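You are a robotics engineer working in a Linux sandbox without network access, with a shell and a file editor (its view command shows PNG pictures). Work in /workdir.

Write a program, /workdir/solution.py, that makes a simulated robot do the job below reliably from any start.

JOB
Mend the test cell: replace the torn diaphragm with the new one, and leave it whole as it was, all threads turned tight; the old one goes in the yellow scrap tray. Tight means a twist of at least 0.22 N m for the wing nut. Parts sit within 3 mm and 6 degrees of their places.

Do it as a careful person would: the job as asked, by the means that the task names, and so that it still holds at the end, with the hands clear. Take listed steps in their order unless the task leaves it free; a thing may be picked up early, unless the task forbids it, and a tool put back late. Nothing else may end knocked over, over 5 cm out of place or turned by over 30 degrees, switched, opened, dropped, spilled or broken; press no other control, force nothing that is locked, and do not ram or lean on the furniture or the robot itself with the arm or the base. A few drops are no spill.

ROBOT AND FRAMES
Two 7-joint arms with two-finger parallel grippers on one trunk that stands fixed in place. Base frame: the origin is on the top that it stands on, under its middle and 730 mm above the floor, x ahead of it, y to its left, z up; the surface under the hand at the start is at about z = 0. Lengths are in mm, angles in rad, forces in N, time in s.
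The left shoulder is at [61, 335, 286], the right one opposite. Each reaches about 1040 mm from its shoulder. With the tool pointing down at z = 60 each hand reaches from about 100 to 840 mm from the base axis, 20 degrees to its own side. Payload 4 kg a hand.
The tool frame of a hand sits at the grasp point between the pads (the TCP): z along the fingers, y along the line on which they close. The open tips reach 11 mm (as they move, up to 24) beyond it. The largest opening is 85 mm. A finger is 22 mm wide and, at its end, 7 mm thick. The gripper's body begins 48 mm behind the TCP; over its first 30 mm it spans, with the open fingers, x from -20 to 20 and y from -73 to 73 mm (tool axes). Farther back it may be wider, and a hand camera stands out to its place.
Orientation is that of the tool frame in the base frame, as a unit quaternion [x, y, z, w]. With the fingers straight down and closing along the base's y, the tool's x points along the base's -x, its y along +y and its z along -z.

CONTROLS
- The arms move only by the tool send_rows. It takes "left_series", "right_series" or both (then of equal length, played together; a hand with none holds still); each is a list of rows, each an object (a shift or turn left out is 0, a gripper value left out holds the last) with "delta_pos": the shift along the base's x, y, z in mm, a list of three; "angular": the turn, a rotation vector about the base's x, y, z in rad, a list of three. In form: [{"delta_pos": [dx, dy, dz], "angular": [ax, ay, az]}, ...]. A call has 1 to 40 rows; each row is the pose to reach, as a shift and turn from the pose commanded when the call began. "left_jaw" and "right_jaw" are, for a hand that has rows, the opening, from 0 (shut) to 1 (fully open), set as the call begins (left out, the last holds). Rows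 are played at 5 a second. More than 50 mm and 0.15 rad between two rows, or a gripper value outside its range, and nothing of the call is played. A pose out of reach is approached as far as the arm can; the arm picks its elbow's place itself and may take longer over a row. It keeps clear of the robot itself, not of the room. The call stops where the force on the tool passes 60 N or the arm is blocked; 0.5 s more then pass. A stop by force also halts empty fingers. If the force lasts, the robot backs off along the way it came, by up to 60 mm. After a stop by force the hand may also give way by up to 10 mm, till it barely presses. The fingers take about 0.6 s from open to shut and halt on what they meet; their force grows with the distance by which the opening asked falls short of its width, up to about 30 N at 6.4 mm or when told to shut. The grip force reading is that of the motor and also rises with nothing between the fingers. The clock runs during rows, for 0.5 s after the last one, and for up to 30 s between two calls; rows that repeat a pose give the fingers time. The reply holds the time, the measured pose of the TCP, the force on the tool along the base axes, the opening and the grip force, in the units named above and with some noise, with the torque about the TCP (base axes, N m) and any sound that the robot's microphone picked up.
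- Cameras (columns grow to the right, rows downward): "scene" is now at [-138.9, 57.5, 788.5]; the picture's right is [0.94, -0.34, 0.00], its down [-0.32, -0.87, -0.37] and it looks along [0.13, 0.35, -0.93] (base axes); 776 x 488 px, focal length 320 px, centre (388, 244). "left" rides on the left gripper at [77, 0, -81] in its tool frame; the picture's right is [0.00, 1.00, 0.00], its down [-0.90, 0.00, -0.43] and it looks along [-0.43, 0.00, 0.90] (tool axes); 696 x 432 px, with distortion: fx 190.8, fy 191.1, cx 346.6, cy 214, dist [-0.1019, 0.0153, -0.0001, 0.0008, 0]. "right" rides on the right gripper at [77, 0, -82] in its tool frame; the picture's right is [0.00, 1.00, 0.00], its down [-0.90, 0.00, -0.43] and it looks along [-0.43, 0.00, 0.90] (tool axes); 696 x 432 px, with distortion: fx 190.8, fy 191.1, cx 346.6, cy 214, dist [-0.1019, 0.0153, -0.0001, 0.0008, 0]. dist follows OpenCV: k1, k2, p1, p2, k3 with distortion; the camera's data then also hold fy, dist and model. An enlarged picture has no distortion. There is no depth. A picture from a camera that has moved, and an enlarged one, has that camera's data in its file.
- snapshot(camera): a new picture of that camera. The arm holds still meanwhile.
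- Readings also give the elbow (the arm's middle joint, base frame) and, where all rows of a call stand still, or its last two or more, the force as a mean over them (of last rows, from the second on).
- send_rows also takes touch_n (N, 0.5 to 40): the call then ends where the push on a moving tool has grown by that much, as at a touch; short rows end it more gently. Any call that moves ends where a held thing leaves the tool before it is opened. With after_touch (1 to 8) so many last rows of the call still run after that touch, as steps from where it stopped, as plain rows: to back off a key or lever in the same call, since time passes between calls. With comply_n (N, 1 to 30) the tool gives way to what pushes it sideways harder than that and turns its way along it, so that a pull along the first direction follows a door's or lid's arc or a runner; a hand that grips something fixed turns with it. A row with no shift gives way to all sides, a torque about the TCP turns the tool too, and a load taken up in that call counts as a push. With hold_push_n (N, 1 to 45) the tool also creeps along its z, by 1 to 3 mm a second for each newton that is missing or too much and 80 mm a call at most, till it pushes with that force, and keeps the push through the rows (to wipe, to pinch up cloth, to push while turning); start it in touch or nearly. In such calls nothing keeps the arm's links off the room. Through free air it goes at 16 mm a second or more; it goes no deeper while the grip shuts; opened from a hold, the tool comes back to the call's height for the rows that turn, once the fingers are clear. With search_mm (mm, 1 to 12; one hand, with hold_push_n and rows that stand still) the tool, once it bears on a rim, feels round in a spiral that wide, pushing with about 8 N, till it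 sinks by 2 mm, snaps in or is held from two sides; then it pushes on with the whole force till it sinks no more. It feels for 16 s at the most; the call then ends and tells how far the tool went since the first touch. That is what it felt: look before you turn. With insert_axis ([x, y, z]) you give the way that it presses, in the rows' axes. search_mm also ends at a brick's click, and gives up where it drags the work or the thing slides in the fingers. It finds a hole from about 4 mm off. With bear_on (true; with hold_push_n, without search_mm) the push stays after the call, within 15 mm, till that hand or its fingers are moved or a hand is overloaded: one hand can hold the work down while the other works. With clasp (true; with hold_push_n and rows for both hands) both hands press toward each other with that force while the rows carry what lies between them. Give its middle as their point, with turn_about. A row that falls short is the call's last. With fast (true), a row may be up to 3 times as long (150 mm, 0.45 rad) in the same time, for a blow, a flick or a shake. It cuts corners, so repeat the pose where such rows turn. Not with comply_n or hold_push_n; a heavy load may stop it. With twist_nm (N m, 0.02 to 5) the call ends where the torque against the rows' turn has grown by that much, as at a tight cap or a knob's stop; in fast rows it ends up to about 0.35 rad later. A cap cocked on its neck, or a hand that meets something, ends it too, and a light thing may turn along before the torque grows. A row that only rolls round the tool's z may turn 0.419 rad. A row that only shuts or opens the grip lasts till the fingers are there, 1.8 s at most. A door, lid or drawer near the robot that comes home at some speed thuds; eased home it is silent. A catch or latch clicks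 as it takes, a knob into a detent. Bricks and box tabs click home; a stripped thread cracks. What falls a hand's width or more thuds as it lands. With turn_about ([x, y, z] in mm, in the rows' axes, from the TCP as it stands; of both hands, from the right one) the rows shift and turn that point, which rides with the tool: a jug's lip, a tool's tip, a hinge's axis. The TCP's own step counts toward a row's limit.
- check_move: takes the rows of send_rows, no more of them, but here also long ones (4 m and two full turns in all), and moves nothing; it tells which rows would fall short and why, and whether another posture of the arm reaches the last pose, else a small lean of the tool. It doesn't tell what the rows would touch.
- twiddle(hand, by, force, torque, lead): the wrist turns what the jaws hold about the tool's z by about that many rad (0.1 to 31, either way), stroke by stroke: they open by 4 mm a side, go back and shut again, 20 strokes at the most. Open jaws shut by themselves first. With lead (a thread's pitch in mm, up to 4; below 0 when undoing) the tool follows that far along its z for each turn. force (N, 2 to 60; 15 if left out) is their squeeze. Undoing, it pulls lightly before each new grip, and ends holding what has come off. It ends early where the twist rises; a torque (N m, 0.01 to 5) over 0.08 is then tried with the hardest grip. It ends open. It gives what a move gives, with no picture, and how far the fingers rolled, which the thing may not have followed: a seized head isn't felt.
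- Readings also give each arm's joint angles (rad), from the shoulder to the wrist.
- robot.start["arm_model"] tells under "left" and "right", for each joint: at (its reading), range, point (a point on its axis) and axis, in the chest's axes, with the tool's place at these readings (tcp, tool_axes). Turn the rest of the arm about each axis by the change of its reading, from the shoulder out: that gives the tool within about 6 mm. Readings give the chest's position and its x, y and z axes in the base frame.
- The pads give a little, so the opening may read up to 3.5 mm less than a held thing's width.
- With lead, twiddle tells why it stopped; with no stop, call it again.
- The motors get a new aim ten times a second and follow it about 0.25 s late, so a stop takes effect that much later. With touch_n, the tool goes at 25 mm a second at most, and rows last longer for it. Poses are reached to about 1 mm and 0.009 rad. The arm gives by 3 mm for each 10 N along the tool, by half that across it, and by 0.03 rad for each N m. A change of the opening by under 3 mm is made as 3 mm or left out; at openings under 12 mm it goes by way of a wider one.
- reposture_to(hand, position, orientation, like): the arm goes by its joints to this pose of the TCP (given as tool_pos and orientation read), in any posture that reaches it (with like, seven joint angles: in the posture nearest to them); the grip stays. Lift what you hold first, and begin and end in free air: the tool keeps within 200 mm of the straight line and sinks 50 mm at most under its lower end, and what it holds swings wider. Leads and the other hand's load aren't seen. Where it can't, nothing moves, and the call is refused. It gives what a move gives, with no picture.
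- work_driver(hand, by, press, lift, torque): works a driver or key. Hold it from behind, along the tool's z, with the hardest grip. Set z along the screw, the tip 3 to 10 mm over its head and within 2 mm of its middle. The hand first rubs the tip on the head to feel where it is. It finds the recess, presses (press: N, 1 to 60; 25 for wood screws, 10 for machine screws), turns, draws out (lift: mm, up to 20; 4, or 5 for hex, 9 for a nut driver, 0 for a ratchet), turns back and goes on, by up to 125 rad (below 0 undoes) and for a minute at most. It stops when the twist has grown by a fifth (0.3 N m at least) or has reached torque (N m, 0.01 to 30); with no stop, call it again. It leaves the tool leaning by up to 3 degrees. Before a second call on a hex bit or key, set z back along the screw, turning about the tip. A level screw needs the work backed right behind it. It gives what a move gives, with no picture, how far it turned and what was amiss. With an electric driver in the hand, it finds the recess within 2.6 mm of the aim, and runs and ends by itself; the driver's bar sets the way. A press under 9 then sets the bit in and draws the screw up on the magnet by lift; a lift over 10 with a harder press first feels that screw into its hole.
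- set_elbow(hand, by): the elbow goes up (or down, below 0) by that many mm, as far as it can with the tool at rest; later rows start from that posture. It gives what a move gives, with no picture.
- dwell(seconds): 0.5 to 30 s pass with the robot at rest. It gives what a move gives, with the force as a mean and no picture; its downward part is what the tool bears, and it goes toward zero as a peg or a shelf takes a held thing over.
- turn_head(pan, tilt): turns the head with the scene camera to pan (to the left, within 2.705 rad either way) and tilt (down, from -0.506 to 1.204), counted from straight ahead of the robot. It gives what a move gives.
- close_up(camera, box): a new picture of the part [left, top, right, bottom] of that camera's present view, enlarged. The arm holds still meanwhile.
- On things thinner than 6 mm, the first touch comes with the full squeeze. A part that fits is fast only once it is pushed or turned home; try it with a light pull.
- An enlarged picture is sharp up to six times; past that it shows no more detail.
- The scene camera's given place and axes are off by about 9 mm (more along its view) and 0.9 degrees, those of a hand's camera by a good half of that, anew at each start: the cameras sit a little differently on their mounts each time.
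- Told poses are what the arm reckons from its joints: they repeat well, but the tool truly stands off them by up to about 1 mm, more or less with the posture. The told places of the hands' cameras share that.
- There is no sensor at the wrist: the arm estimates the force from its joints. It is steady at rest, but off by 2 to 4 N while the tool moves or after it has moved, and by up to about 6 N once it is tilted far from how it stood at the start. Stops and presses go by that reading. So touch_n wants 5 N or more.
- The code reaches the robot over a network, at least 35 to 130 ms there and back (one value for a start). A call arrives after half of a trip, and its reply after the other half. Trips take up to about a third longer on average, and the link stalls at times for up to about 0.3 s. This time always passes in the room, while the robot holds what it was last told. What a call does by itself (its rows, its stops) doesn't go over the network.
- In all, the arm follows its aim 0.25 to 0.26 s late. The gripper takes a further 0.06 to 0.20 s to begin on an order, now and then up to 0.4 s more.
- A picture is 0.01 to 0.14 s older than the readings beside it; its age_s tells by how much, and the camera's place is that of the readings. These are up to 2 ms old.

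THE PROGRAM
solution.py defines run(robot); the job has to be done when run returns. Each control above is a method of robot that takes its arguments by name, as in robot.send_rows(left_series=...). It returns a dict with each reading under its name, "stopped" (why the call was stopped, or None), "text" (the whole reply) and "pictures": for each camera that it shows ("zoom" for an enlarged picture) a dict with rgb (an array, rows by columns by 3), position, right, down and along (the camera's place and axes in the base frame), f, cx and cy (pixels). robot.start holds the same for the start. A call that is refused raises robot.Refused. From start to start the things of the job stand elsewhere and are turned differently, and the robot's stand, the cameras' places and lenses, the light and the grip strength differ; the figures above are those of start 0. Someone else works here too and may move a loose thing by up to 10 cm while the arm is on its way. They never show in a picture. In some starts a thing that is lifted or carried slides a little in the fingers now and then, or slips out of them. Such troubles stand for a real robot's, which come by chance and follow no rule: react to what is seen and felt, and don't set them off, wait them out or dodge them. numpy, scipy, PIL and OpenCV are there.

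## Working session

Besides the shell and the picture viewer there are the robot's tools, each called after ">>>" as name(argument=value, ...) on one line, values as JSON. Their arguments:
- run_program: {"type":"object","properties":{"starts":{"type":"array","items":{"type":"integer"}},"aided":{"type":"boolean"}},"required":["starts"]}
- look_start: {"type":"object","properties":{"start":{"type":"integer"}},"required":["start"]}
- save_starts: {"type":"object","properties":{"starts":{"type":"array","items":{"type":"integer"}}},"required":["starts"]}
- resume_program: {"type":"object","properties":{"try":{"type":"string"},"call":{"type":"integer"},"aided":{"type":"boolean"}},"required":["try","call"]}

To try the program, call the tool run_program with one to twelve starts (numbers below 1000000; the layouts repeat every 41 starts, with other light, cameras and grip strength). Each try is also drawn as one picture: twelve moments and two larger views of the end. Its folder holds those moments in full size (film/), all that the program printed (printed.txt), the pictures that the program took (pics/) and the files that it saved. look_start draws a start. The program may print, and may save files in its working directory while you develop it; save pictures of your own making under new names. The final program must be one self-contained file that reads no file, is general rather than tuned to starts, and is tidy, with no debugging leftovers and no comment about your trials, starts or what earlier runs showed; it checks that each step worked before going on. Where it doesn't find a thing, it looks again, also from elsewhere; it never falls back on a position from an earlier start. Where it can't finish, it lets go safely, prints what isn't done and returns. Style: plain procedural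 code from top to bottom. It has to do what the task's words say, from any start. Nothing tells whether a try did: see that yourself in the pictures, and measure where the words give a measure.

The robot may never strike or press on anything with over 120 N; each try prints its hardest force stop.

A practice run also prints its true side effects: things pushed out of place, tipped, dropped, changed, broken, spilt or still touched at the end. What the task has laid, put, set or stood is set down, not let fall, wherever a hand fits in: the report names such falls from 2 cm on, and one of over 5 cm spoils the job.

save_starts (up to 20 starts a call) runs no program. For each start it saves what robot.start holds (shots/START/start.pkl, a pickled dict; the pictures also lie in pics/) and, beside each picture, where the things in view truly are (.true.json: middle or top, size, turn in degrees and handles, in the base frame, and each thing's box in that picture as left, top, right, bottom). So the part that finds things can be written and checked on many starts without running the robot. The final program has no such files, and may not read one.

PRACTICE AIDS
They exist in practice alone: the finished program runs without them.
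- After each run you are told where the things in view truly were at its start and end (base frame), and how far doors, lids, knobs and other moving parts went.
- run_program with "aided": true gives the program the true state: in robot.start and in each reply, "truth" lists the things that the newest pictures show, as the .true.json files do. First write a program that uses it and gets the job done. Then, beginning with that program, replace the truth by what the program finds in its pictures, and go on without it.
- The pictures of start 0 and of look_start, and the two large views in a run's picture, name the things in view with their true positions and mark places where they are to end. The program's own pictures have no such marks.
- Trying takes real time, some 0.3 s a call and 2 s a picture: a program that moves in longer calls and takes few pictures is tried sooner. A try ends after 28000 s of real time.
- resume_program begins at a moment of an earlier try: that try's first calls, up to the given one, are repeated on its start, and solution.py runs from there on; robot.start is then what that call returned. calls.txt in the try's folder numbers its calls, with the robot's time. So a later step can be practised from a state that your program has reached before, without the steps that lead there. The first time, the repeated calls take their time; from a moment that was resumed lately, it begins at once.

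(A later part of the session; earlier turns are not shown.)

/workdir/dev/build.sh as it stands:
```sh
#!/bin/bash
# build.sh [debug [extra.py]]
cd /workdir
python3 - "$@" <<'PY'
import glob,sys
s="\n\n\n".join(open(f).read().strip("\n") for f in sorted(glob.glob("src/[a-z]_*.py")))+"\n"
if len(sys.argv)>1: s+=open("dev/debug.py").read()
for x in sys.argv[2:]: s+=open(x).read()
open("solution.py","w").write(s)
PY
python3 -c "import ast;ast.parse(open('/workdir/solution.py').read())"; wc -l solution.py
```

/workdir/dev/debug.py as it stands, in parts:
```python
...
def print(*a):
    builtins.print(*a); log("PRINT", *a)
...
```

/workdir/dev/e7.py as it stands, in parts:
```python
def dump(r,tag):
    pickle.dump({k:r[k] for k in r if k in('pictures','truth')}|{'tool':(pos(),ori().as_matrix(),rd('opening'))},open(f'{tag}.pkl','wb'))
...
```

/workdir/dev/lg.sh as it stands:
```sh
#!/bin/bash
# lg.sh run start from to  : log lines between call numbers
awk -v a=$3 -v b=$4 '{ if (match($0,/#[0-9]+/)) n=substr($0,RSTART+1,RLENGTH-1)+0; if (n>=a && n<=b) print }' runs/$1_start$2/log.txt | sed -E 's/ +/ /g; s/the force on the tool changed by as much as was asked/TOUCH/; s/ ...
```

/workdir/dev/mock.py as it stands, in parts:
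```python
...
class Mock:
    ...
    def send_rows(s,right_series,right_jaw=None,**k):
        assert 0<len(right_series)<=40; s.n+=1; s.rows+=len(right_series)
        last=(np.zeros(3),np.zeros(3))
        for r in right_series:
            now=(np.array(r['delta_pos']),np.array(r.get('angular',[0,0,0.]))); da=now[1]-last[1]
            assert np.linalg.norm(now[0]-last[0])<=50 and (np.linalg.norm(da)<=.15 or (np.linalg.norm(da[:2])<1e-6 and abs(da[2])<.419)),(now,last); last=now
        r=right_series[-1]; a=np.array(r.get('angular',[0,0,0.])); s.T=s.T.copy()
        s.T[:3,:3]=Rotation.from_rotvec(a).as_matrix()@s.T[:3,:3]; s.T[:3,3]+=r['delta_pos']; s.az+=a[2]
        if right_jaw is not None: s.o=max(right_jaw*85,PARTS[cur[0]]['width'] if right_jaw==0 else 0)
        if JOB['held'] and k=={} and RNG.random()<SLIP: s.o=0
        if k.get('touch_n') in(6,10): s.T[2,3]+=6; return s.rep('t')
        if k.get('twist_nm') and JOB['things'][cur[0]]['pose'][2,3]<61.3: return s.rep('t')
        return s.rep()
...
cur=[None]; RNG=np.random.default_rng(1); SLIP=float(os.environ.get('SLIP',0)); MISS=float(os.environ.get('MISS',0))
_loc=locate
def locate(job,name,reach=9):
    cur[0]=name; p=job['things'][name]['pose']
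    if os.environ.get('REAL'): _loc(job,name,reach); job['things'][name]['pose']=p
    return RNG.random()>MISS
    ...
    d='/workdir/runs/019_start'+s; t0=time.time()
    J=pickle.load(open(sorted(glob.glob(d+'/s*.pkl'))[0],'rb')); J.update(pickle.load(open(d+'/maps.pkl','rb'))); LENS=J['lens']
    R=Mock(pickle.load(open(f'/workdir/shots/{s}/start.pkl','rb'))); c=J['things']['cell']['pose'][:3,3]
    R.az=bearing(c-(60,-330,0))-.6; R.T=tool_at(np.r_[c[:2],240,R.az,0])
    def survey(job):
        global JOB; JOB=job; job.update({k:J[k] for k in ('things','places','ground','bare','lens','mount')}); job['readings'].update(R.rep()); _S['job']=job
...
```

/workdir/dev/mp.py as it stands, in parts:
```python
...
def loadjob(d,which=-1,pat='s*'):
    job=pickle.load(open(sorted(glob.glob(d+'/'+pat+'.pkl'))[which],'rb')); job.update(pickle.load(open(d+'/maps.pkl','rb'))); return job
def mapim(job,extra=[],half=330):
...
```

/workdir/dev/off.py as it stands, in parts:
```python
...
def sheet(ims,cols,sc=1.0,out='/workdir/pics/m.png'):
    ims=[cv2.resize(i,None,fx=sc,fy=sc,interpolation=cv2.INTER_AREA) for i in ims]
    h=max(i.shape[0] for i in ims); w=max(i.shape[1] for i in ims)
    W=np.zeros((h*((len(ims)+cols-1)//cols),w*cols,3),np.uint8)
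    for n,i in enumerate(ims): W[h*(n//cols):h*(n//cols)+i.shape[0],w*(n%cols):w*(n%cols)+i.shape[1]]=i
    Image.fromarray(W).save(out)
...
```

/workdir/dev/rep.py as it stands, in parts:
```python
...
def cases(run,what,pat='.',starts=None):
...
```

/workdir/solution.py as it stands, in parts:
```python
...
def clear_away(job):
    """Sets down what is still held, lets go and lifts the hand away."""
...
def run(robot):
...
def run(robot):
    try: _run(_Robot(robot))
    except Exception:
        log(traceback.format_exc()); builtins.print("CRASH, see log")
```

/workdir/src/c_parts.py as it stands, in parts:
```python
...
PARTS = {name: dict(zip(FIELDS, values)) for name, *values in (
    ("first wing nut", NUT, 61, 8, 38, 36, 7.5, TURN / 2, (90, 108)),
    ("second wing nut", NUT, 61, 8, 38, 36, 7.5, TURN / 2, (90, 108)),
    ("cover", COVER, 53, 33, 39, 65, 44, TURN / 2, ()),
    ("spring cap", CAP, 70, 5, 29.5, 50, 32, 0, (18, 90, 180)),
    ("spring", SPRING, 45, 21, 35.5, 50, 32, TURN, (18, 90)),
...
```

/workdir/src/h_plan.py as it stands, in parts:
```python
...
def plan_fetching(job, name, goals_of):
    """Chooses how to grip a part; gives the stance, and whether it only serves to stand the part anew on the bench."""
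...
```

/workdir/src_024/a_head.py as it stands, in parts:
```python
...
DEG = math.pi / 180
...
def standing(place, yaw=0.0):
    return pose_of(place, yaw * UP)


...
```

```bash
cd /workdir; python3 - <<'E'
s=open('dev/mock.py').read()
s=s.replace("def locate(job,name,reach=9):","def locate(job,name,reach=9,fallen=False):").replace("_loc(job,name,reach);","_loc(job,name,reach,fallen);")
s=s.replace("LENS=J['lens']\n","LENS=J['lens']\n    for n,t in J['things'].items():\n        if n in PARTS: J['things'][n]=dict(PARTS[n],pose=t['pose'])\n")
s=s.replace("PARTS[cur[0]]['width']","JOB['things'][cur[0]]['width']")
open('dev/mock.py','w').write(s)
E
dev/build.sh debug; time python3 dev/mock.py 0 36; tail -5 /tmp/mk/log.txt; ls runs/019_*  -d; cat dev/dq.py dev/res.py dev/mp.py
```

```text
1800 solution.py
The test cell is mended and the torn diaphragm lies in the tray.
0 444 65 3014 14.0
The test cell is mended and the torn diaphragm lies in the tray.
36 443 67 3096 13.7
 PRINT The test cell is mended and the torn diaphragm lies in the tray.
 > clear_away [] #1083
    #1084 send3 t0 [141.42 213.97 142.  ] az57.5 F [0, 0, 0] Tz 0 o 68.0 e600 j3 -0.70 j7 -0.42  
    #1085 send2 t0 [141.42 213.97 220.  ] az57.5 F [0, 0, 0] Tz 0 o 68.0 e600 j3 -0.70 j7 -0.42  
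 < clear_away [] #1085 False  checks 0 cpu 0.0
runs/019_start0
runs/019_start1
runs/019_start10
runs/019_start12
runs/019_start15
runs/019_start17
runs/019_start23
runs/019_start3
runs/019_start35
runs/019_start36
runs/019_start4
runs/019_start7
exec(open('/workdir/dev/off.py').read())
def ld(f):
    d=pickle.load(open(f,'rb')); v=d['view']; v['rgb']=cv2.imdecode(v['rgb'],1); return v,d['state'],d['truth'],d['args']
if __name__=='__main__':
  ims=[]
  for s in (0,1,5,6,7,10,13,14,35):
    n=0
    for f in sorted(glob.glob('/workdir/runs/023_start%d/v*locate.pkl'%s)):
        v,job,truth,a=ld(f)
        if 'diaph' not in a[0] or job['things'][a[0]]['pose'][2,3]<30: continue
        n+=1
        if n>3: break
        th=job['things'][a[0]]; t=[x for x in truth if x['name']==a[0]]
        out=[]
        for others in (neighbours(job,a[0]),[([block(-83,83,-36,36,5,38.9)],job['things']['cell']['pose'])]):
            fits=sorted([refine(v,DIAPHRAGM,p,others,[2,2,0,0,0,0]) for p in search(v,DIAPHRAGM,[th['pose']],others,grid(9,.75),.75,count=3,gap=1.5)],key=lambda f:-f[1])
            out.append('%s d%s'%([round(f[1],2) for f in fits],fits[0][0][:2,3]-seat_of(job,a[0])[:2,3]))
        print(s,a[0],out, np.array(t[0]['centre'][:2])-seat_of(job,a[0])[:2,3] if t else '')
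        if s in (14,5,0): ims.append(draw(v,[(DIAPHRAGM,fits[0][0],others)],1,2.5))
  sheet(ims,4,0.8)
# res.py rundir call "python statements using job"  -> builds solution.py that resumes from the state saved at that call
import sys,glob,pickle,base64,zlib,subprocess
d,n,code=sys.argv[1],int(sys.argv[2]),sys.argv[3]
job=pickle.load(open(glob.glob(f'/workdir/runs/{d}/s{n:04d}_*.pkl')[0],'rb')); m=pickle.load(open(f'/workdir/runs/{d}/maps.pkl','rb'))
m['lens']=dict(m['lens'],slopes={},rgb=m['lens']['rgb']*0); job.update(m)
b=base64.b85encode(zlib.compress(pickle.dumps(job),9)).decode()
open('/tmp/extra.py','w').write(f'''
import base64, zlib
def _run(robot):
    job = pickle.loads(zlib.decompress(base64.b85decode({b!r})))
    job["robot"] = robot; job["readings"].update({{k: v for k, v in robot.start.items()}}); _S["job"] = job; _S["n"] = {n}
    pickle.dump({{k: job[k] for k in ("lens", "places", "ground", "bare", "lots")}}, open("maps.pkl", "wb"))
    try:
        {code}
    except Trouble as t: print("TROUBLE", t)
    clear_away(job)
''')
subprocess.run(['/workdir/dev/build.sh','debug','/tmp/extra.py'])
exec(open('/workdir/dev/off.py').read())
def loadjob(d,which=-1,pat='s*'):
    job=pickle.load(open(sorted(glob.glob(d+'/'+pat+'.pkl'))[which],'rb')); job.update(pickle.load(open(d+'/maps.pkl','rb'))); return job
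def mapim(job,extra=[],half=330):
    g=job['ground']; im=np.where((g>0)[...,None],np.stack([120+g/2.2,60+0*g,60+0*g],-1),(215,215,215)).astype(np.uint8)
    for n,t in job['things'].items():
        f=footprint(job["places"],t["solids"],t["pose"])>0
        im[f]={'cell':(60,60,60),'tray':(220,200,0),'cover':(0,120,200),'new diaphragm':(255,0,0)}.get(n,(0,150,0))
    r=np.linalg.norm(job['places']-job['bases']['right'],axis=2)
    for R in (300,500,700,750): im[np.abs(r-R)<1]=(0,0,255)
    im=cv2.resize(im,None,fx=2,fy=2,interpolation=cv2.INTER_NEAREST)
    for p,c in extra: cv2.circle(im,tuple(int(v*2) for v in on_map(job['places'],np.array(p,float)[None])[0]),3,c,-1)
    im=im[420-half:420+half,420-half:420+half]
    return np.ascontiguousarray(im)
if __name__=='__main__':
    ims=[]
    for s in sys.argv[2:]:
        job=loadjob('/workdir/runs/%s_start%s'%(sys.argv[1],s)); im=mapim(job)
        cv2.putText(im,s,(10,30),0,1,(255,255,255),2); ims.append(im)
    print(job['places'][0,0],job['places'][0,-1],job['places'][-1,0])
    sheet(ims,3,0.8)
real	0m28.832s
user	0m24.243s
sys	0m5.793s
```

```bash
cd /workdir; (SLIP=0.03 MISS=0.15 REAL=1 timeout 550 python3 dev/mock.py 36 4 2>&1 | tail -30; grep -c -i "traceback\|DEBUGERR" /tmp/mk/log.txt); cat dev/off.py; ls runs/024_start36 | tr '\n' ' '; echo; ls runs/024_start17 | tr '\n' ' '
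```

```text
The second wing nut has slipped out of the fingers.
The new diaphragm has slipped out of the fingers.
The spring has slipped out of the fingers.
The test cell is mended and the torn diaphragm lies in the tray.
36 510 89 3273 55.8
The torn diaphragm has slipped out of the fingers.
The torn diaphragm has slipped out of the fingers.
The second wing nut has slipped out of the fingers.
The second wing nut has slipped out of the fingers.
The second wing nut has slipped out of the fingers.
Stopped: the second wing nut doesn't take the thread. Not done: tighten the wing nuts.
4 443 162 2266 87.0
0
import pickle,json,glob,sys,time,os
from PIL import Image
for f in sorted(glob.glob('/workdir/src/[a-z]_*.py')): exec(compile(open(f).read(),f,'exec'))
np.set_printoptions(precision=2,suppress=True,linewidth=170)
def loadpic(png):
    d=json.load(open(png[:-4]+'.json')); d={k:(np.array(v) if isinstance(v,list) else v) for k,v in d.items()}
    d['rgb']=np.array(Image.open(png).convert('RGB')); return d
def draw(view,items,k=1,gap=1.0):
    im=cv2.resize(view['rgb'],None,fx=k,fy=k,interpolation=cv2.INTER_CUBIC)
    for it in items:
        P,T=seen_edges(view,it[0],it[1],it[2] if len(it)>2 else [],gap)
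        for q in project(view,apply(it[1],P)): cv2.circle(im,tuple(np.round(((q+.5)*k-.5)*16).astype(int)),10,(0,255,0),-1,cv2.LINE_AA,4)
    return im
def sheet(ims,cols,sc=1.0,out='/workdir/pics/m.png'):
    ims=[cv2.resize(i,None,fx=sc,fy=sc,interpolation=cv2.INTER_AREA) for i in ims]
    h=max(i.shape[0] for i in ims); w=max(i.shape[1] for i in ims)
    W=np.zeros((h*((len(ims)+cols-1)//cols),w*cols,3),np.uint8)
    for n,i in enumerate(ims): W[h*(n//cols):h*(n//cols)+i.shape[0],w*(n%cols):w*(n%cols)+i.shape[1]]=i
    Image.fromarray(W).save(out)
import builtins
def fit_dims(build,d,free,items,reaches=(1,.7,.5,.4,.3),gap=1.5,posefree=(1,1,0,0,0,1),prior=2.0):
    """items: list of [view,pose,others]; fits dims + per-item pose"""
    G=globals(); d=dict(d)
    def outl(dd,eye,tape):
        it=iter(tape) if tape else None
        def myint(x):
            if it is not None: return next(it)
            tape.append(builtins.int(x)); return tape[-1]
        sol=build(dd); G['int']=myint
        try: L=[outline(s,eye,gap) for s in sol]
        finally: del G['int']
        return sol,np.concatenate([l[0] for l in L]),np.concatenate([l[1] for l in L])
    pf=[i for i in range(6) if posefree[i]]
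    for reach in reaches:
        n=len(free); blocks=[]
        for v,pose,others in items:
            eye=apply(inverse(pose),v['pose'][:3,3]); tape=[]
            sol,P,T=outl(d,eye,tape)
            k=in_frame(v,project(v,apply(pose,P))); k[k]=~hidden(apply(pose,P[k]),v['pose'][:3,3],[(sol,pose)]+others+v['fingers'])
            q,nr=edges_in_picture(v,pose,P[k],T[k]); sc=pixels_per_mm(v,pose[:3,3])
            o,w=edge_offsets(v,q,nr,reach*sc)
            J=[]
            for f in free:
                dd=dict(d); dd[f]+=1e-3
                J.append(((project(v,apply(pose,outl(dd,eye,tape)[1][k]))-q)*nr).sum(1)/1e-3)
            for i in pf:
                J.append(((project(v,apply(nudged(pose,1e-4*np.eye(6)[i],pose),P[k]))-q)*nr).sum(1)/1e-4)
            blocks.append((np.stack(J,1)/sc,o/sc,w))
        m=len(pf); N=n+m*len(items); A=np.zeros((sum(len(b[1]) for b in blocks),N)); r=0
        for j,(J,o,w) in enumerate(blocks):
            A[r:r+len(o),:n]=J[:,:n]; A[r:r+len(o),n+m*j:n+m*j+m]=J[:,n:]; r+=len(o)
        sp=np.r_[[prior]*n,np.tile([2 if i<3 else .05 for i in pf],len(items))]
        o=np.concatenate([b[1] for b in blocks]); w=np.concatenate([b[2] for b in blocks])
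        st=fit_step(A,o,w,reach,np.zeros(N),sp)
        for i,f in enumerate(free): d[f]=float(d[f]+st[i])
        for j,it in enumerate(items):
            s6=np.zeros(6); s6[pf]=st[n+m*j:n+m*j+m]; it[1]=nudged(it[1],s6,it[1])
    return {k:round(v,2) for k,v in d.items()}
calls.txt film film.png log.txt maps.pkl pics printed.txt s0098_reach_nut.pkl s0098_unscrew.pkl s0167_carry.pkl s0179_reach_nut.pkl s0179_unscrew.pkl s0248_carry.pkl s0258_carry.pkl s0279_carry.pkl s0300_carry.pkl s0321_carry.pkl s0346_carry.pkl s0367_carry.pkl s0399_carry.pkl s0423_carry.pkl s0443_carry.pkl s0464_carry.pkl s0530_clear_away.pkl solution.py v0100_locate.pkl v0164_note_grip.pkl v0172_measure_sag.pkl v0179_locate.pkl v0185_locate.pkl v0245_note_grip.pkl v0251_measure_sag.pkl v0258_locate.pkl v0263_locate.pkl v0268_note_grip.pkl v0272_measure_sag.pkl v0279_locate.pkl v0284_locate.pkl v0289_note_grip.pkl v0293_measure_sag.pkl v0300_locate.pkl v0305_locate.pkl v0310_note_grip.pkl v0314_measure_sag.pkl v0321_locate.pkl v0330_locate.pkl v0335_note_grip.pkl v0339_measure_sag.pkl v0346_locate.pkl v0351_locate.pkl v0356_note_grip.pkl v0360_measure_sag.pkl v0367_locate.pkl v0375_locate.pkl v0380_note_grip.pkl v0390_measure_sag.pkl v0398_locate.pkl v0407_locate.pkl v0412_note_grip.pkl v0416_measure_sag.pkl v0423_locate.pkl v0427_locate.pkl v0432_note_grip.pkl v0436_measure_sag.pkl v0443_locate.pkl v0448_locate.pkl v0453_note_grip.pkl v0457_measure_sag.pkl v0464_locate.pkl v0469_locate.pkl v0474_note_grip.pkl v0481_locate.pkl v0486_locate.pkl v0490_locate.pkl v0495_locate.pkl v0499_locate.pkl v0504_locate.pkl v0508_locate.pkl v0512_locate.pkl v0516_locate.pkl v0521_locate.pkl v0522_locate.pkl v0526_locate.pkl v0530_locate.pkl 
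calls.txt film film.png log.txt maps.pkl pics printed.txt s0054_reach_nut.pkl s0054_unscrew.pkl s0120_carry.pkl s0130_reach_nut.pkl s0130_unscrew.pkl s0205_carry.pkl s0215_carry.pkl s0239_carry.pkl s0260_carry.pkl s0280_carry.pkl s0301_carry.pkl s0322_carry.pkl s0346_carry.pkl s0368_carry.pkl s0389_carry.pkl s0410_carry.pkl s0430_carry.pkl s0452_carry.pkl s0472_start_thread.pkl s0540_start_thread.pkl s0619_clear_away.pkl solution.py v0057_locate.pkl v0117_note_grip.pkl v0123_measure_sag.pkl v0130_locate.pkl v0136_locate.pkl v0202_note_grip.pkl v0208_measure_sag.pkl v0215_locate.pkl v0223_locate.pkl v0228_note_grip.pkl v0232_measure_sag.pkl v0239_locate.pkl v0244_locate.pkl v0249_note_grip.pkl v0253_measure_sag.pkl v0260_locate.pkl v0264_locate.pkl v0269_note_grip.pkl v0273_measure_sag.pkl v0280_locate.pkl v0285_locate.pkl v0290_note_grip.pkl v0294_measure_sag.pkl v0301_locate.pkl v0306_locate.pkl v0311_note_grip.pkl v0315_measure_sag.pkl v0322_locate.pkl v0327_locate.pkl v0332_note_grip.pkl v0338_measure_sag.pkl v0345_locate.pkl v0352_locate.pkl v0357_note_grip.pkl v0361_measure_sag.pkl v0368_locate.pkl v0373_locate.pkl v0378_note_grip.pkl v0382_measure_sag.pkl v0389_locate.pkl v0394_locate.pkl v0399_note_grip.pkl v0403_measure_sag.pkl v0410_locate.pkl v0414_locate.pkl v0419_note_grip.pkl v0423_measure_sag.pkl v0430_locate.pkl v0435_locate.pkl v0440_note_grip.pkl v0445_measure_sag.pkl v0452_locate.pkl v0456_locate.pkl v0461_note_grip.pkl v0465_measure_sag.pkl v0472_locate.pkl v0477_locate.pkl v0482_note_grip.pkl v0486_measure_sag.pkl v0548_locate.pkl v0558_locate.pkl v0563_locate.pkl v0564_locate.pkl v0565_locate.pkl v0571_locate.pkl v0572_locate.pkl v0578_locate.pkl v0579_locate.pkl v0580_locate.pkl v0586_locate.pkl v0587_locate.pkl v0588_locate.pkl v0594_locate.pkl v0595_locate.pkl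 v0596_locate.pkl v0601_locate.pkl v0602_locate.pkl v0603_locate.pkl v0609_locate.pkl v0610_locate.pkl v0611_locate.pkl v0616_locate.pkl v0617_locate.pkl v0618_locate.pkl 
```

```bash
cd /workdir; dev/lg.sh 024 36 474 531 200 | head -60; ls runs/024_start36/pics | tail -40 | tr '\n' ' '
```

```text
 < note_grip ['spring'] #474 False in hand [-0.01 0. 35.2 ] n651 cpu 0.1
 #475 send2 t675 [-104.7 201.8 118.3] az75.0 F [1.3, 0.1, 0.3] Tz -0.11 o 20.8 e552 j3 -0.78 j7 -1.02 STOP 2 : the held thing left the tool
 < pick ['spring', 'seat'] #475 True checks 2 cpu 1.2
 > bring ['spring', 'seat'] #475
 #477 send12 t678 [189.1 262.1 118.1] az45.0 F [0.2, 0.4, 0.1] Tz 0.06 o 0.0 e529 j3 -0.66 j7 -0.91 
 PRINT The spring has slipped out of the fingers.
 < bring ['spring', 'seat'] #477 False checks 1 cpu 0.0
 > pick ['spring', 'seat'] #477
 < plan_taking ['spring'] #479 (([189.94, 262.18, 80.5 , 0.78, 0. ]), ([189.94, 262.18, 80.5 , 0.78, 0. ])) checks 2 cpu 0.1
 #480 send1 t680 [190.5 262.2 117.4] az45.0 F [0.5, 0.9, -0.1] Tz 0.1 o 50.6 e529 j3 -0.66 j7 -0.91 
 < locate ['spring'] #481 0.0 q [0.23, 0.21, 0.22] at [189.94 262.18 45. ] cpu 1.5
 #483 send1 t682 [190.5 262.8 150.7] az45.0 F [1.3, 0.7, -0.2] Tz 0.02 o 50.6 e541 j3 -0.67 j7 -0.89 
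 #484 send4 t684 [153.8 227.7 239.7] az42.7 F [2.2, 0.2, -0.1] Tz 0.02 o 85.1 e593 j3 -0.71 j7 -0.97 
 #485 TRUTH spring [-36.0, 169.0, 19.0] yaw -105.0 tilt 165
 < strays ['spring'] #485 True [([-36., 159.])] cpu 0.2
 < locate ['spring'] #486 0.25 q [0.24, 0.25, 0.25] at [195.79 263.91 45. ] err [231.79 94.91 41. ] yaw 43.7 true -105.0 tilt 165/0.0 cpu 2.3
 < plan_taking ['spring'] #488 (([195.79, 263.91, 80.5 , 0.78, 0. ]), ([189.94, 262.18, 80.5 , 0.78, -0. ])) checks 2 cpu 0.0
 #489 send4 t688 [195. 263.9 117.4] az44.5 F [0.0, 1.1, 0.0] Tz -0.02 o 50.6 e525 j3 -0.67 j7 -0.90 
 < locate ['spring'] #490 0.0 q [0.21, 0.2, 0.2] at [195.79 263.91 45. ] err [231.79 94.91 41. ] yaw 43.7 true -105.0 tilt 165/0.0 cpu 1.5
 #492 send1 t690 [195. 263.3 150.3] az44.5 F [1.8, -0.8, -0.5] Tz -0.05 o 50.6 e538 j3 -0.67 j7 -0.88 
 #493 send6 t692 [ 78.1 185. 239.3] az49.8 F [1.3, -0.3, 0.3] Tz -0.09 o 85.1 e620 j3 -0.76 j7 -1.02 
 #494 TRUTH square bung [-185.0, -55.0, 9.0] yaw -125.0 tilt 0
 < strays ['spring'] #494 True [([-38., 161.])] cpu 0.2
 < locate ['spring'] #495 0.28 q [0.27, 0.28, 0.27] at [188.15 256.57 45. ] err [224.15 87.57 41. ] yaw -172.1 true -105.0 tilt 165/0.0 cpu 2.3
 < plan_taking ['spring'] #497 (([188.15, 256.57, 80.5 , 0.78, 0. ]), ([189.94, 262.18, 80.5 , 0.78, -0. ])) checks 2 cpu 0.0
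 #498 send6 t697 [187.9 256.3 118. ] az45.3 F [0.9, -0.7, 1.0] Tz 0.04 o 50.6 e533 j3 -0.66 j7 -0.90 
 < locate ['spring'] #499 0.0 q [0.22, 0.21, 0.2] at [188.15 256.57 45. ] err [224.15 87.57 41. ] yaw -172.1 true -105.0 tilt 165/0.0 cpu 1.2
 #501 send1 t699 [187.5 255.5 149.9] az45.2 F [1.3, -1.0, -0.3] Tz -0.01 o 50.6 e547 j3 -0.67 j7 -0.89 
 #502 send5 t701 [190.5 152.6 240.3] az36.7 F [1.3, 0.1, -0.4] Tz 0.03 o 85.1 e632 j3 -0.73 j7 -0.99 
 < strays ['spring'] #503 True [] cpu 0.2
 < locate ['spring'] #504 0.0 q [0.21, 0.21, 0.19] at [189.94 262.18 45. ] err [225.94 93.18 41. ] yaw -16.2 true -105.0 tilt 165/0.0 cpu 2.1
 #506 send5 t705 [192.9 309.8 238.8] az40.6 F [1.5, -0.2, 0.5] Tz 0.02 o 85.1 e514 j3 -0.64 j7 -0.83 
 < strays ['spring'] #507 True [([-37., 157.])] cpu 0.2
 < locate ['spring'] #508 0.0 q [0.21, 0.2, 0.23] at [189.94 262.18 45. ] err [225.94 93.18 41. ] yaw -16.2 true -105.0 tilt 165/0.0 cpu 2.2
 #510 send3 t708 [266.3 234.8 240.9] az32.4 F [0.6, 0.0, 0.7] Tz -0.03 o 85.1 e571 j3 -0.65 j7 -0.91 
 < strays ['spring'] #511 True [([-34., 165.])] cpu 0.2
 < locate ['spring'] #512 0.0 q [0.21, 0.2, 0.2] at [189.94 262.18 45. ] err [225.94 93.18 41. ] yaw -16.2 true -105.0 tilt 165/0.0 cpu 1.9
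 #514 send5 t713 [115.7 108.3 240.9] az44.0 F [1.7, -0.1, -1.1] Tz 0.01 o 85.1 e656 j3 -0.83 j7 -1.04 
 #515 TRUTH square bung [-90.0, -148.0, 9.0] yaw -141.0 tilt 0
 #515 TRUTH blanking plug [-231.0, -7.0, 12.0] yaw -138.0 tilt 0
 < strays ['spring'] #515 True [([-36., 167.])] cpu 0.2
 < locate ['spring'] #516 0.0 q [0.22, 0.21, 0.22] at [189.94 262.18 45. ] err [225.94 93.18 41. ] yaw -16.2 true -105.0 tilt 165/0.0 cpu 2.6
 #517 CHK 4 [ 3.38 219.82 240. ] az58 lean0 right hand would fall short: row 4 (row 4: the arm would meet the other arm; short by 14.0 mm and 0.017 rad; no clear posture reaches the last pose from her
 #519 send4 t718 [263.2 119.6 241.4] az27.2 F [0.5, 0.4, -0.3] Tz -0.03 o 85.1 e637 j3 -0.72 j7 -0.99 
 < strays ['spring'] #520 True [([255., 217.])] cpu 0.2
 < locate ['spring'] #521 0.0 q [0.19, 0.19, 0.16] at [189.94 262.18 45. ] cpu 2.6
 < locate ['spring'] #522 0.0 q [0.06, 0.06, 0.06] at [254.67 217. 0. ] cpu 2.9
 #524 send6 t727 [ 5.1 139.1 241.1] az58.4 F [1.2, -1.1, -1.0] Tz 0.01 o 85.1 e639 j3 -0.85 j7 -1.05 
 < strays ['spring'] #525 True [([-37., 163.])] cpu 0.2
 < locate ['spring'] #526 0.0 q [0.19, 0.18, 0.21] at [189.94 262.18 45. ] err [225.94 93.18 41. ] yaw -16.2 true -105.0 tilt 165/0.0 cpu 1.2
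 #528 send3 t730 [-33.9 218.2 239.6] az61.5 F [1.2, 0.0, 0.2] Tz 0.02 o 85.1 e592 j3 -0.79 j7 -1.01 
 < strays ['spring'] #529 True [([-40., 164.])] cpu 0.2
 < locate ['spring'] #530 0.0 q [0.17, 0.16, 0.16] at [189.94 262.18 45. ] err [225.94 93.18 41. ] yaw -16.2 true -105.0 tilt 165/0.0 cpu 2.6
 PRINT Stopped: the spring was not found within reach. Not done: put the cell together; tighten the wing nuts.
 > clear_away [] #530
 #531 send3 t734 [-33.7 217.7 239.8] az61.5 F [1.4, -0.3, 0.2] Tz 0.0 o 85.1 e593 j3 -0.79 j7 -1.01 
 < clear_away [] #531 False cpu 0.0
532_zoom.json 532_zoom.png 536_zoom.json 536_zoom.png 540_right.json 540_right.png 541_zoom.json 541_zoom.png 546_zoom.json 546_zoom.png 550_right.json 550_right.png 551_zoom.json 551_zoom.png 554_right.json 554_right.png 555_zoom.json 555_zoom.png 558_right.json 558_right.png 559_zoom.json 559_zoom.png 562_right.json 562_right.png 563_zoom.json 563_zoom.png 567_right.json 567_right.png 568_zoom.json 568_zoom.png 569_zoom.json 569_zoom.png 572_right.json 572_right.png 573_zoom.json 573_zoom.png 576_right.json 576_right.png 577_zoom.json 577_zoom.png 
```

```bash
cd /workdir; dev/lg.sh 024 17 540 620 200 | head -70
```

```text
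 #540 send1 t870 [203.4 274.1 141. ] az44.9 F [-0.7, 0.2, -1.1] Tz 0.03 o 48.0 e552 j3 0.19 j7 -0.46 
 < run_down ['second wing nut'] #540 False z 61.00 cpu 0.2
 > start_thread ['first wing nut'] #540
 > pick ['first wing nut', 'on_stud'] #540
 > over_cell ['first wing nut'] #540
 #541 send2 t872 [156.8 226.6 142.4] az44.9 F [0.3, -1.6, -0.5] Tz -0.03 o 48.3 e593 j3 0.21 j7 -0.50 
 #542 send1 t872 [155.3 226.6 142.3] az45.0 F [0.9, -1.7, -0.5] Tz -0.05 o 48.3 e593 j3 0.21 j7 -0.50 
 #543 send3 t874 [155.3 226.5 240.4] az44.9 F [0.7, 0.4, 0.2] Tz -0.1 o 48.3 e617 j3 0.21 j7 -0.52 
 #544 repo0 t878 [154.8 226.6 240.4] az44.8 F [0.4, 0.9, 0.8] Tz 0.0 o 48.3 e596 j3 -0.67 j7 -0.91 
 < over_cell ['first wing nut'] #544 False cpu 0.0
 < plan_taking ['first wing nut'] #546 (([243.29, 159.46, 38. , 0.53, 0. ]), ([107.48, 178.34, 106. , 1.06, -0. ])) checks 2 cpu 0.0
 #547 send4 t879 [243.6 158.6 141.5] az30.7 F [0.0, 0.5, 1.1] Tz -0.07 o 36.5 e599 j3 -0.59 j7 -1.01 
 < locate ['first wing nut'] #548 0.5 q [0.48, 0.5, 0.27] at [243.35 159.33 -0. ] err [ 0.35 0.33 -0. ] yaw 31.1 true 30.0 tilt 0/0.0 cpu 0.6
 #549 send2 t881 [243.7 160.1 67.6] az31.3 F [-1.2, 0.3, 0.4] Tz 0.1 o 35.8 e568 j3 -0.55 j7 -1.07 
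 #550 send2 t882 [242.7 159.1 59.2] az30.9 F [1.3, 0.7, 0.9] Tz 0.14 o 36.5 e565 j3 -0.54 j7 -1.08 {'touch_n': 12} 
 #551 send5 t884 [243.1 159.7 37. ] az31.3 F [0.0, 1.1, 0.0] Tz 0.11 o 35.8 e553 j3 -0.52 j7 -1.08 {'touch_n': 12} 
 #552 send3 t885 [243.2 159.5 38.3] az31.3 F [-0.1, 1.1, 0.0] Tz 0.07 o 0.0 e554 j3 -0.52 j7 -1.08 
 #553 send2 t887 [243.2 159.5 38.2] az31.3 F [-0.1, 1.1, -0.1] Tz 0.07 o 35.8 e554 j3 -0.52 j7 -1.08 
 #554 send3 t888 [243.7 159.5 141.5] az31.3 F [-0.3, 0.4, -1.1] Tz -0.02 o 35.8 e599 j3 -0.58 j7 -1.00 
 < pick ['first wing nut', 'on_stud'] #554 False checks 2 cpu 0.7
 > pick ['first wing nut', 'on_stud'] #554
 < plan_taking ['first wing nut'] #556 (([243.35, 159.33, 38. , 0.54, 0. ]), ([107.48, 178.34, 106. , 1.06, -0. ])) checks 2 cpu 0.0
 #557 send1 t889 [243.6 159.5 142.4] az31.0 F [0.1, 0.4, -0.9] Tz -0.05 o 35.8 e600 j3 -0.58 j7 -1.00 
 #558 TRUTH wing nut [235.0, 77.0, 14.0] yaw 34.0 tilt 0
 < locate ['first wing nut'] #558 0.0 q [0.01, 0.02, 0.02] at [243.35 159.33 -0. ] err [ 8.35 82.33 -0. ] yaw 31.1 true 34.0 tilt 0/0.0 cpu 0.9
 #560 send1 t891 [243.4 158.9 149.5] az31.0 F [0.9, 0.0, 0.5] Tz -0.01 o 35.8 e601 j3 -0.60 j7 -1.01 
 #561 send3 t892 [202.3 131.2 241.1] az34.7 F [0.8, 0.3, 0.2] Tz 0.06 o 85.1 e645 j3 -0.67 j7 -0.96 
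 < strays ['first wing nut'] #562 True [([259., 298.]), ([232., 79.])] cpu 0.2
 < locate ['first wing nut'] #563 0.0 q [0.03, 0.02, 0.02] at [243.35 159.33 -0. ] err [ 8.35 82.33 -0. ] yaw 31.1 true 34.0 tilt 0/0.0 cpu 1.3
 < locate ['first wing nut'] #564 0.0 q [0.11, 0.09, 0.12] at [258.83 298.02 0. ] err [ 54.83 24.02 -61. ] yaw 135.0 true 7.0 tilt 0/0.0 cpu 1.3
 < locate ['first wing nut'] #565 0.51 q [0.51, 0.34, 0.3] at [235.74 76.62 -0. ] err [ 0.74 -0.38 -0. ] yaw 34.4 true 34.0 tilt 0/0.0 cpu 1.2
 < plan_taking ['first wing nut'] #565 False cpu 0.0
 > over_cell ['first wing nut'] #565
 #566 send3 t898 [156. 224.1 239.4] az34.6 F [-0.3, -0.5, 0.6] Tz 0.05 o 85.1 e599 j3 -0.64 j7 -1.07 
 #567 send2 t898 [156.1 225.9 241.1] az43.9 F [-0.9, 0.8, 0.5] Tz 0.08 o 85.1 e597 j3 -0.67 j7 -0.92 
 < over_cell ['first wing nut'] #567 False cpu 0.0
 < plan_taking ['first wing nut'] #567 False cpu 0.1
 #569 send4 t900 [126.5 84.9 240.8] az42.5 F [-0.4, 1.8, -0.4] Tz 0.01 o 85.1 e670 j3 -0.76 j7 -0.98 
 #570 TRUTH square bung [-125.0, -183.0, 9.0] yaw -141.0 tilt 0
 < strays ['first wing nut'] #570 True [([231., 79.])] cpu 0.2
 < locate ['first wing nut'] #571 0.0 q [0.03, 0.01, 0.01] at [243.35 159.33 -0. ] err [ 8.35 82.33 -0. ] yaw 31.1 true 34.0 tilt 0/0.0 cpu 1.3
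 < locate ['first wing nut'] #572 0.6 q [0.6, 0.58, 0.2] at [235.51 76.63 0. ] err [ 0.51 -0.37 0. ] yaw 34.1 true 34.0 tilt 0/0.0 cpu 1.3
 < plan_taking ['first wing nut'] #572 False cpu 0.0
 > over_cell ['first wing nut'] #572
 #573 send4 t904 [154.6 224.9 240.5] az42.5 F [-0.8, 0.6, -0.4] Tz -0.03 o 85.1 e599 j3 -0.65 j7 -0.94 
 #574 send1 t905 [155.6 225.4 240.3] az43.7 F [-1.5, 0.5, 0.0] Tz -0.01 o 85.1 e599 j3 -0.65 j7 -0.92 
 < over_cell ['first wing nut'] #574 False cpu 0.0
 < plan_taking ['first wing nut'] #574 False cpu 0.0
 #576 send1 t906 [164.8 206.7 240.3] az40.9 F [-0.9, -0.1, -0.2] Tz 0.0 o 85.1 e609 j3 -0.68 j7 -0.96 
 < strays ['first wing nut'] #577 True [([253., 301.]), ([229., 83.])] cpu 0.2
 < locate ['first wing nut'] #578 0.0 q [0.07, 0.07, 0.08] at [243.35 159.33 -0. ] err [ 8.35 82.33 -0. ] yaw 31.1 true 34.0 tilt 0/0.0 cpu 1.4
 < locate ['first wing nut'] #579 0.0 q [0.12, 0.15, 0.13] at [252.52 301.17 0. ] err [ 48.52 27.17 -61. ] yaw 135.0 true 7.0 tilt 0/0.0 cpu 1.5
 < locate ['first wing nut'] #580 0.66 q [0.66, 0.34, 0.35] at [235.65 76.71 -0. ] err [ 0.65 -0.29 -0. ] yaw 34.4 true 34.0 tilt 0/0.0 cpu 1.2
 < plan_taking ['first wing nut'] #580 False cpu 0.0
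 > over_cell ['first wing nut'] #580
 #581 send1 t912 [156.1 226.2 240. ] az40.9 F [-0.7, 0.2, -0.1] Tz -0.02 o 85.1 e597 j3 -0.66 j7 -0.97 
 #582 send1 t912 [155.6 226.3 240.3] az40.9 F [-0.2, 1.1, -0.3] Tz -0.02 o 85.1 e597 j3 -0.66 j7 -0.97 
 < over_cell ['first wing nut'] #582 False cpu 0.0
 < plan_taking ['first wing nut'] #582 False cpu 0.0
 #584 send5 t914 [238.3 56.3 240.5] az26.3 F [-1.0, 0.6, -0.5] Tz 0.02 o 85.1 e671 j3 -0.68 j7 -0.95 
 < strays ['first wing nut'] #585 True [([234., 76.]), ([260., 291.])] cpu 0.2
 < locate ['first wing nut'] #586 0.0 q [0.02, 0.04, 0.02] at [243.35 159.33 -0. ] err [ 8.35 82.33 -0. ] yaw 31.1 true 34.0 tilt 0/0.0 cpu 1.8
 < locate ['first wing nut'] #587 0.45 q [0.45, 0.35, 0.26] at [235.62 76.93 0. ] err [ 0.62 -0.07 0. ] yaw 33.5 true 34.0 tilt 0/0.0 cpu 1.6
 < locate ['first wing nut'] #588 0.0 q [0.1, 0.11, 0.11] at [259.64 291.1 0. ] err [ 55.64 17.1 -61. ] yaw 135.0 true 7.0 tilt 0/0.0 cpu 1.4
 < plan_taking ['first wing nut'] #588 False cpu 0.0
 > over_cell ['first wing nut'] #588
 #589 send5 t921 [157.2 226.4 240.2] az26.5 F [-1.0, 0.1, -0.4] Tz -0.03 o 85.1 e601 j3 -0.59 j7 -1.19 
 #590 send3 t922 [156.7 226.1 239.8] az28.0 F [-0.2, 0.1, 0.0] Tz -0.04 o 85.1 e600 j3 -0.59 j7 -1.16 
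 < over_cell ['first wing nut'] #590 False cpu 0.0
 < plan_taking ['first wing nut'] #590 False cpu 0.0
```

```bash
cd /workdir; sed -n '1,5p;460,478p' runs/024_start36/calls.txt | cut -c1-150; wc -l runs/024_start36/calls.txt; ls runs | sed 's/_start.*//' | sort | uniq -c | tr '\n' ' '; ls runs/024_start36/pics | grep -c png
```

```text
1 15.5 s send_rows
2 16.5 s send_rows
3 19.8 s send_rows
4 19.9 s check_move
5 22.5 s send_rows
460 656.6 s send_rows
461 661.1 s send_rows
462 662.5 s send_rows
463 663.2 s send_rows
464 663.3 s close_up
465 663.8 s check_move
466 663.9 s check_move
467 666.6 s send_rows
468 667.4 s send_rows
469 667.5 s close_up
470 669.7 s send_rows
471 670.9 s send_rows
472 672.5 s send_rows
473 674.0 s send_rows
474 674.1 s close_up
475 675.3 s send_rows
476 675.5 s check_move
477 678.4 s send_rows
478 678.5 s check_move
531 runs/024_start36/calls.txt
      1 002       1 005       1 006       1 007       1 008       3 009       1 010       1 011       2 012      12 013       6 014       4 015      12 016      12 017       1 018      12 019       1 020       1 021       4 022      12 023      12 024 90
```

```bash
cd /workdir; cat > dev/t17.py <<'E'
exec(open('/workdir/dev/mp.py').read())
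def upgrade(job):
    for n,t in job['things'].items():
        if n in PARTS: job['things'][n]=dict(PARTS[n],pose=t['pose'])
    return job
if __name__=='__main__':
    job=upgrade(loadjob('/workdir/runs/024_start17',0,'s0540*'))
    def reachable(*a): return True
    name='first wing nut'
    job['things'][name]['pose']=standing((235.6,76.7,0),34*DEG)
    t=time.time(); p=plan_fetching(job,name,on_stud); print(p and (p[0][:3],p[0][3:]/DEG,p[1]),job['things'][name]['width'],time.time()-t)
    a=mapim(job)
    b=np.array(Image.open(sorted(glob.glob('/workdir/runs/024_start17/pics/*_right.png'))[-8]).convert('RGB'))
    sheet([a,b],2,1)
E
python3 dev/t17.py
```

```text
Traceback (most recent call last):
  File "/workdir/dev/t17.py", line 1, in <module>
    exec(open('/workdir/dev/mp.py').read())
    ~~~~^^^^^^^^^^^^^^^^^^^^^^^^^^^^^^^^^^^
  File "<string>", line 20, in <module>
NameError: name 'job' is not defined
```

View /workdir/pics/m.png

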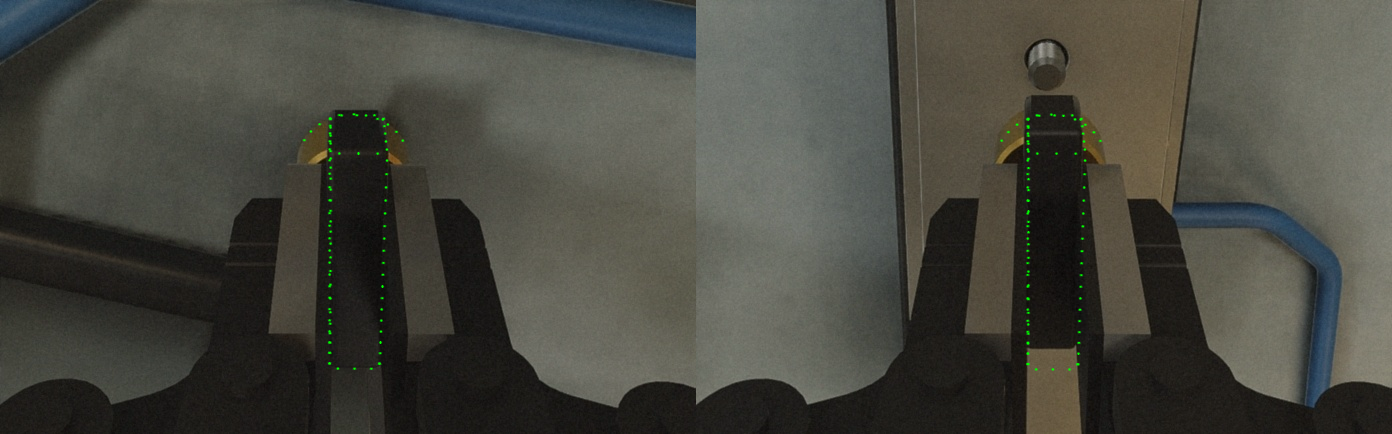

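```bash
cd /workdir; sed -i "1s/.*/exec(open('\/workdir\/dev\/mp.py').read().split('if __name__')[0])/" dev/t17.py; python3 dev/t17.py
```

```text
(array([231.83,  82.29,  42.81]), array([124., -22.]), True) 37.5 1.0160496234893799
```

View /workdir/pics/m.png

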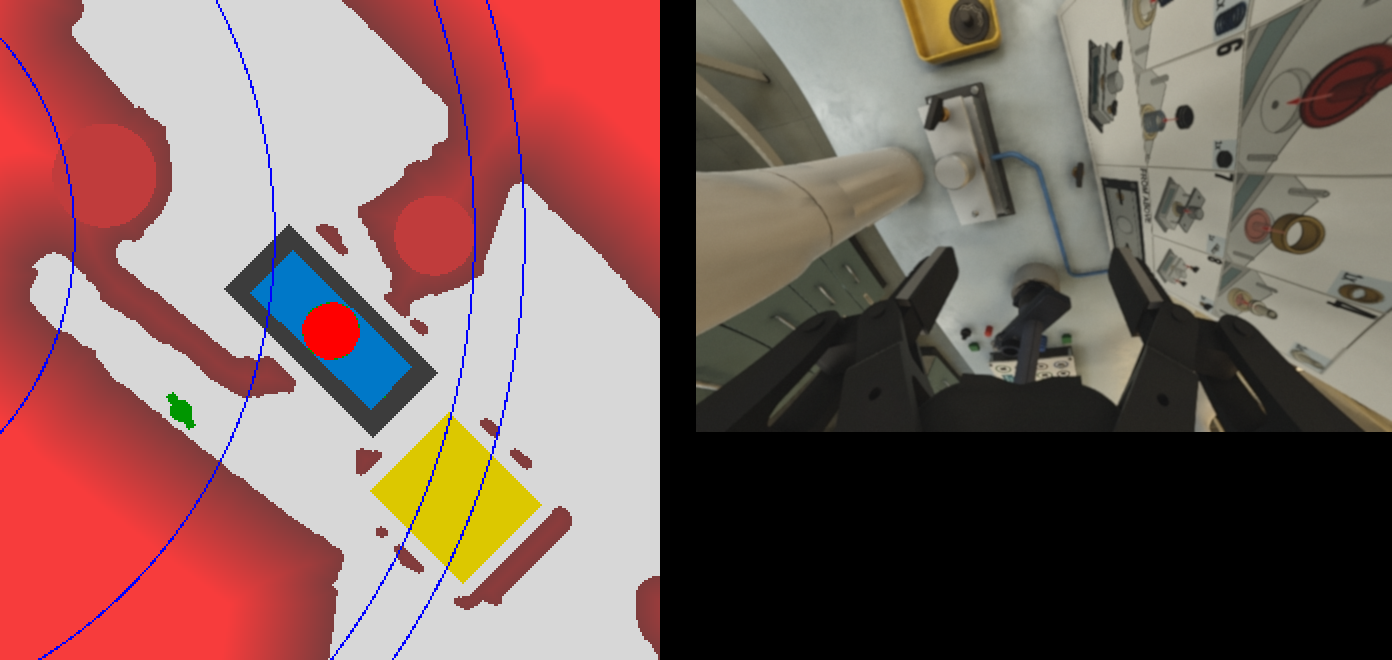

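```bash
cd /workdir; cat > dev/res.py <<'E'
# res.py [rundir statecall resumecall "statements using job"]...  -> builds solution.py that resumes; the case is chosen by the time
import sys,glob,pickle,base64,zlib,subprocess
a=sys.argv[1:]; cases=[]
for d,n,c,code in zip(a[::4],a[1::4],a[2::4],a[3::4]):
    job=pickle.load(open(glob.glob(f'/workdir/runs/{d}/s{int(n):04d}_*.pkl')[0],'rb')); m=pickle.load(open(f'/workdir/runs/{d}/maps.pkl','rb'))
    m['lens']=dict(m['lens'],slopes={},rgb=m['lens']['rgb']*0); job.update(m)
    t=[float(l.split()[1]) for l in open(f'/workdir/runs/{d}/calls.txt') if l.split()[0]==c][0]
    cases.append((t,int(c),code,base64.b85encode(zlib.compress(pickle.dumps(job),9)).decode()))
open('/tmp/extra.py','w').write(open('/workdir/dev/harness.py').read()+f'''
import base64, zlib
_CASES = {cases!r}
def _run(robot):
    t, n, code, b = min(_CASES, key=lambda c: abs(c[0] - robot.start["time"]))
    job = pickle.loads(zlib.decompress(base64.b85decode(b)))
    for k, th in job["things"].items():
        if k in PARTS: job["things"][k] = dict(PARTS[k], pose=th["pose"])
    job["robot"] = robot; job["readings"].update({{k: v for k, v in robot.start.items()}}); _S["job"] = job; _S["n"] = n
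    pickle.dump({{k: job[k] for k in ("lens", "places", "ground", "bare", "lots")}}, open("maps.pkl", "wb"))
    try:
        exec(code, globals(), dict(job=job))
    except Trouble as t: print("TROUBLE", t)
    clear_away(job)
''')
subprocess.run(['/workdir/dev/build.sh','debug','/tmp/extra.py'])
E
touch dev/harness.py
python3 dev/res.py 024_start36 464 475 "job['things']['spring']['fallen']=True; carry(job,'spring',seat); carry(job,'spring cap',seat)" 024_start17 540 554 "start_thread(job,'first wing nut')"
```

```text
1814 solution.py
```

>>> resume_program(try="024_start36", call=475, aided=true)

```text
start 36: the program ran to its end; ended at 779 s after 69 calls; force stops 0; side effects: none; picture: runs/025_start36/film.png
truly, at the start (base frame, mm): new diaphragm middle [277.0, 227.0, 10.0], turned -81.0 degrees; clamp ring middle [191.0, 262.0, 46.0], turned -135.0 degrees; cell cover middle [191.0, 262.0, 72.0], turned -135.0 degrees; wing nut middle [239.0, 310.0, 75.0], turned -135.0 degrees; wing nut middle [143.0, 214.0, 75.0], turned -135.0 degrees; yellow scrap tray top [357.0, 385.0, 4.0], turned -135.0 degrees; leaflet middle [401.0, 93.0, 133.0], turned -143.0 degrees; air hose middle [424.0, 692.0, 3.0]; air hose middle [494.0, 622.0, 3.0]; scrap tray middle [357.0, 385.0, 14.0], turned -135.0 degrees; hose plug middle [506.0, 744.0, 8.0], turned -19.0 degrees; hose plug middle [546.0, 704.0, 8.0], turned 103.0 degrees; hose plug middle [475.0, 775.0, 8.0], turned 122.0 degrees; hose plug middle [577.0, 673.0, 8.0], turned -32.0 degrees
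truly, at the end (base frame, mm): new diaphragm middle [191.0, 262.0, 45.0], turned -65.0 degrees; clamp ring middle [191.0, 262.0, 46.0], turned -135.0 degrees; piston middle [191.0, 262.0, 52.0], turned -136.0 degrees; spring middle [190.0, 262.0, 60.0], turned -120.0 degrees; spring cap middle [190.0, 263.0, 78.0], turned -134.0 degrees; cell cover middle [42.0, 158.0, 19.0], turned -45.0 degrees; wing nut middle [173.0, 146.0, 14.0], turned 135.0 degrees; wing nut middle [-67.0, 245.0, 14.0], turned -120.0 degrees; torn diaphragm middle [358.0, 386.0, 14.0], turned -135.0 degrees; yellow scrap tray top [357.0, 386.0, 4.0], turned -135.0 degrees; leaflet middle [401.0, 93.0, 133.0], turned -143.0 degrees; scrap tray middle [357.0, 386.0, 14.0], turned -135.0 degrees
```

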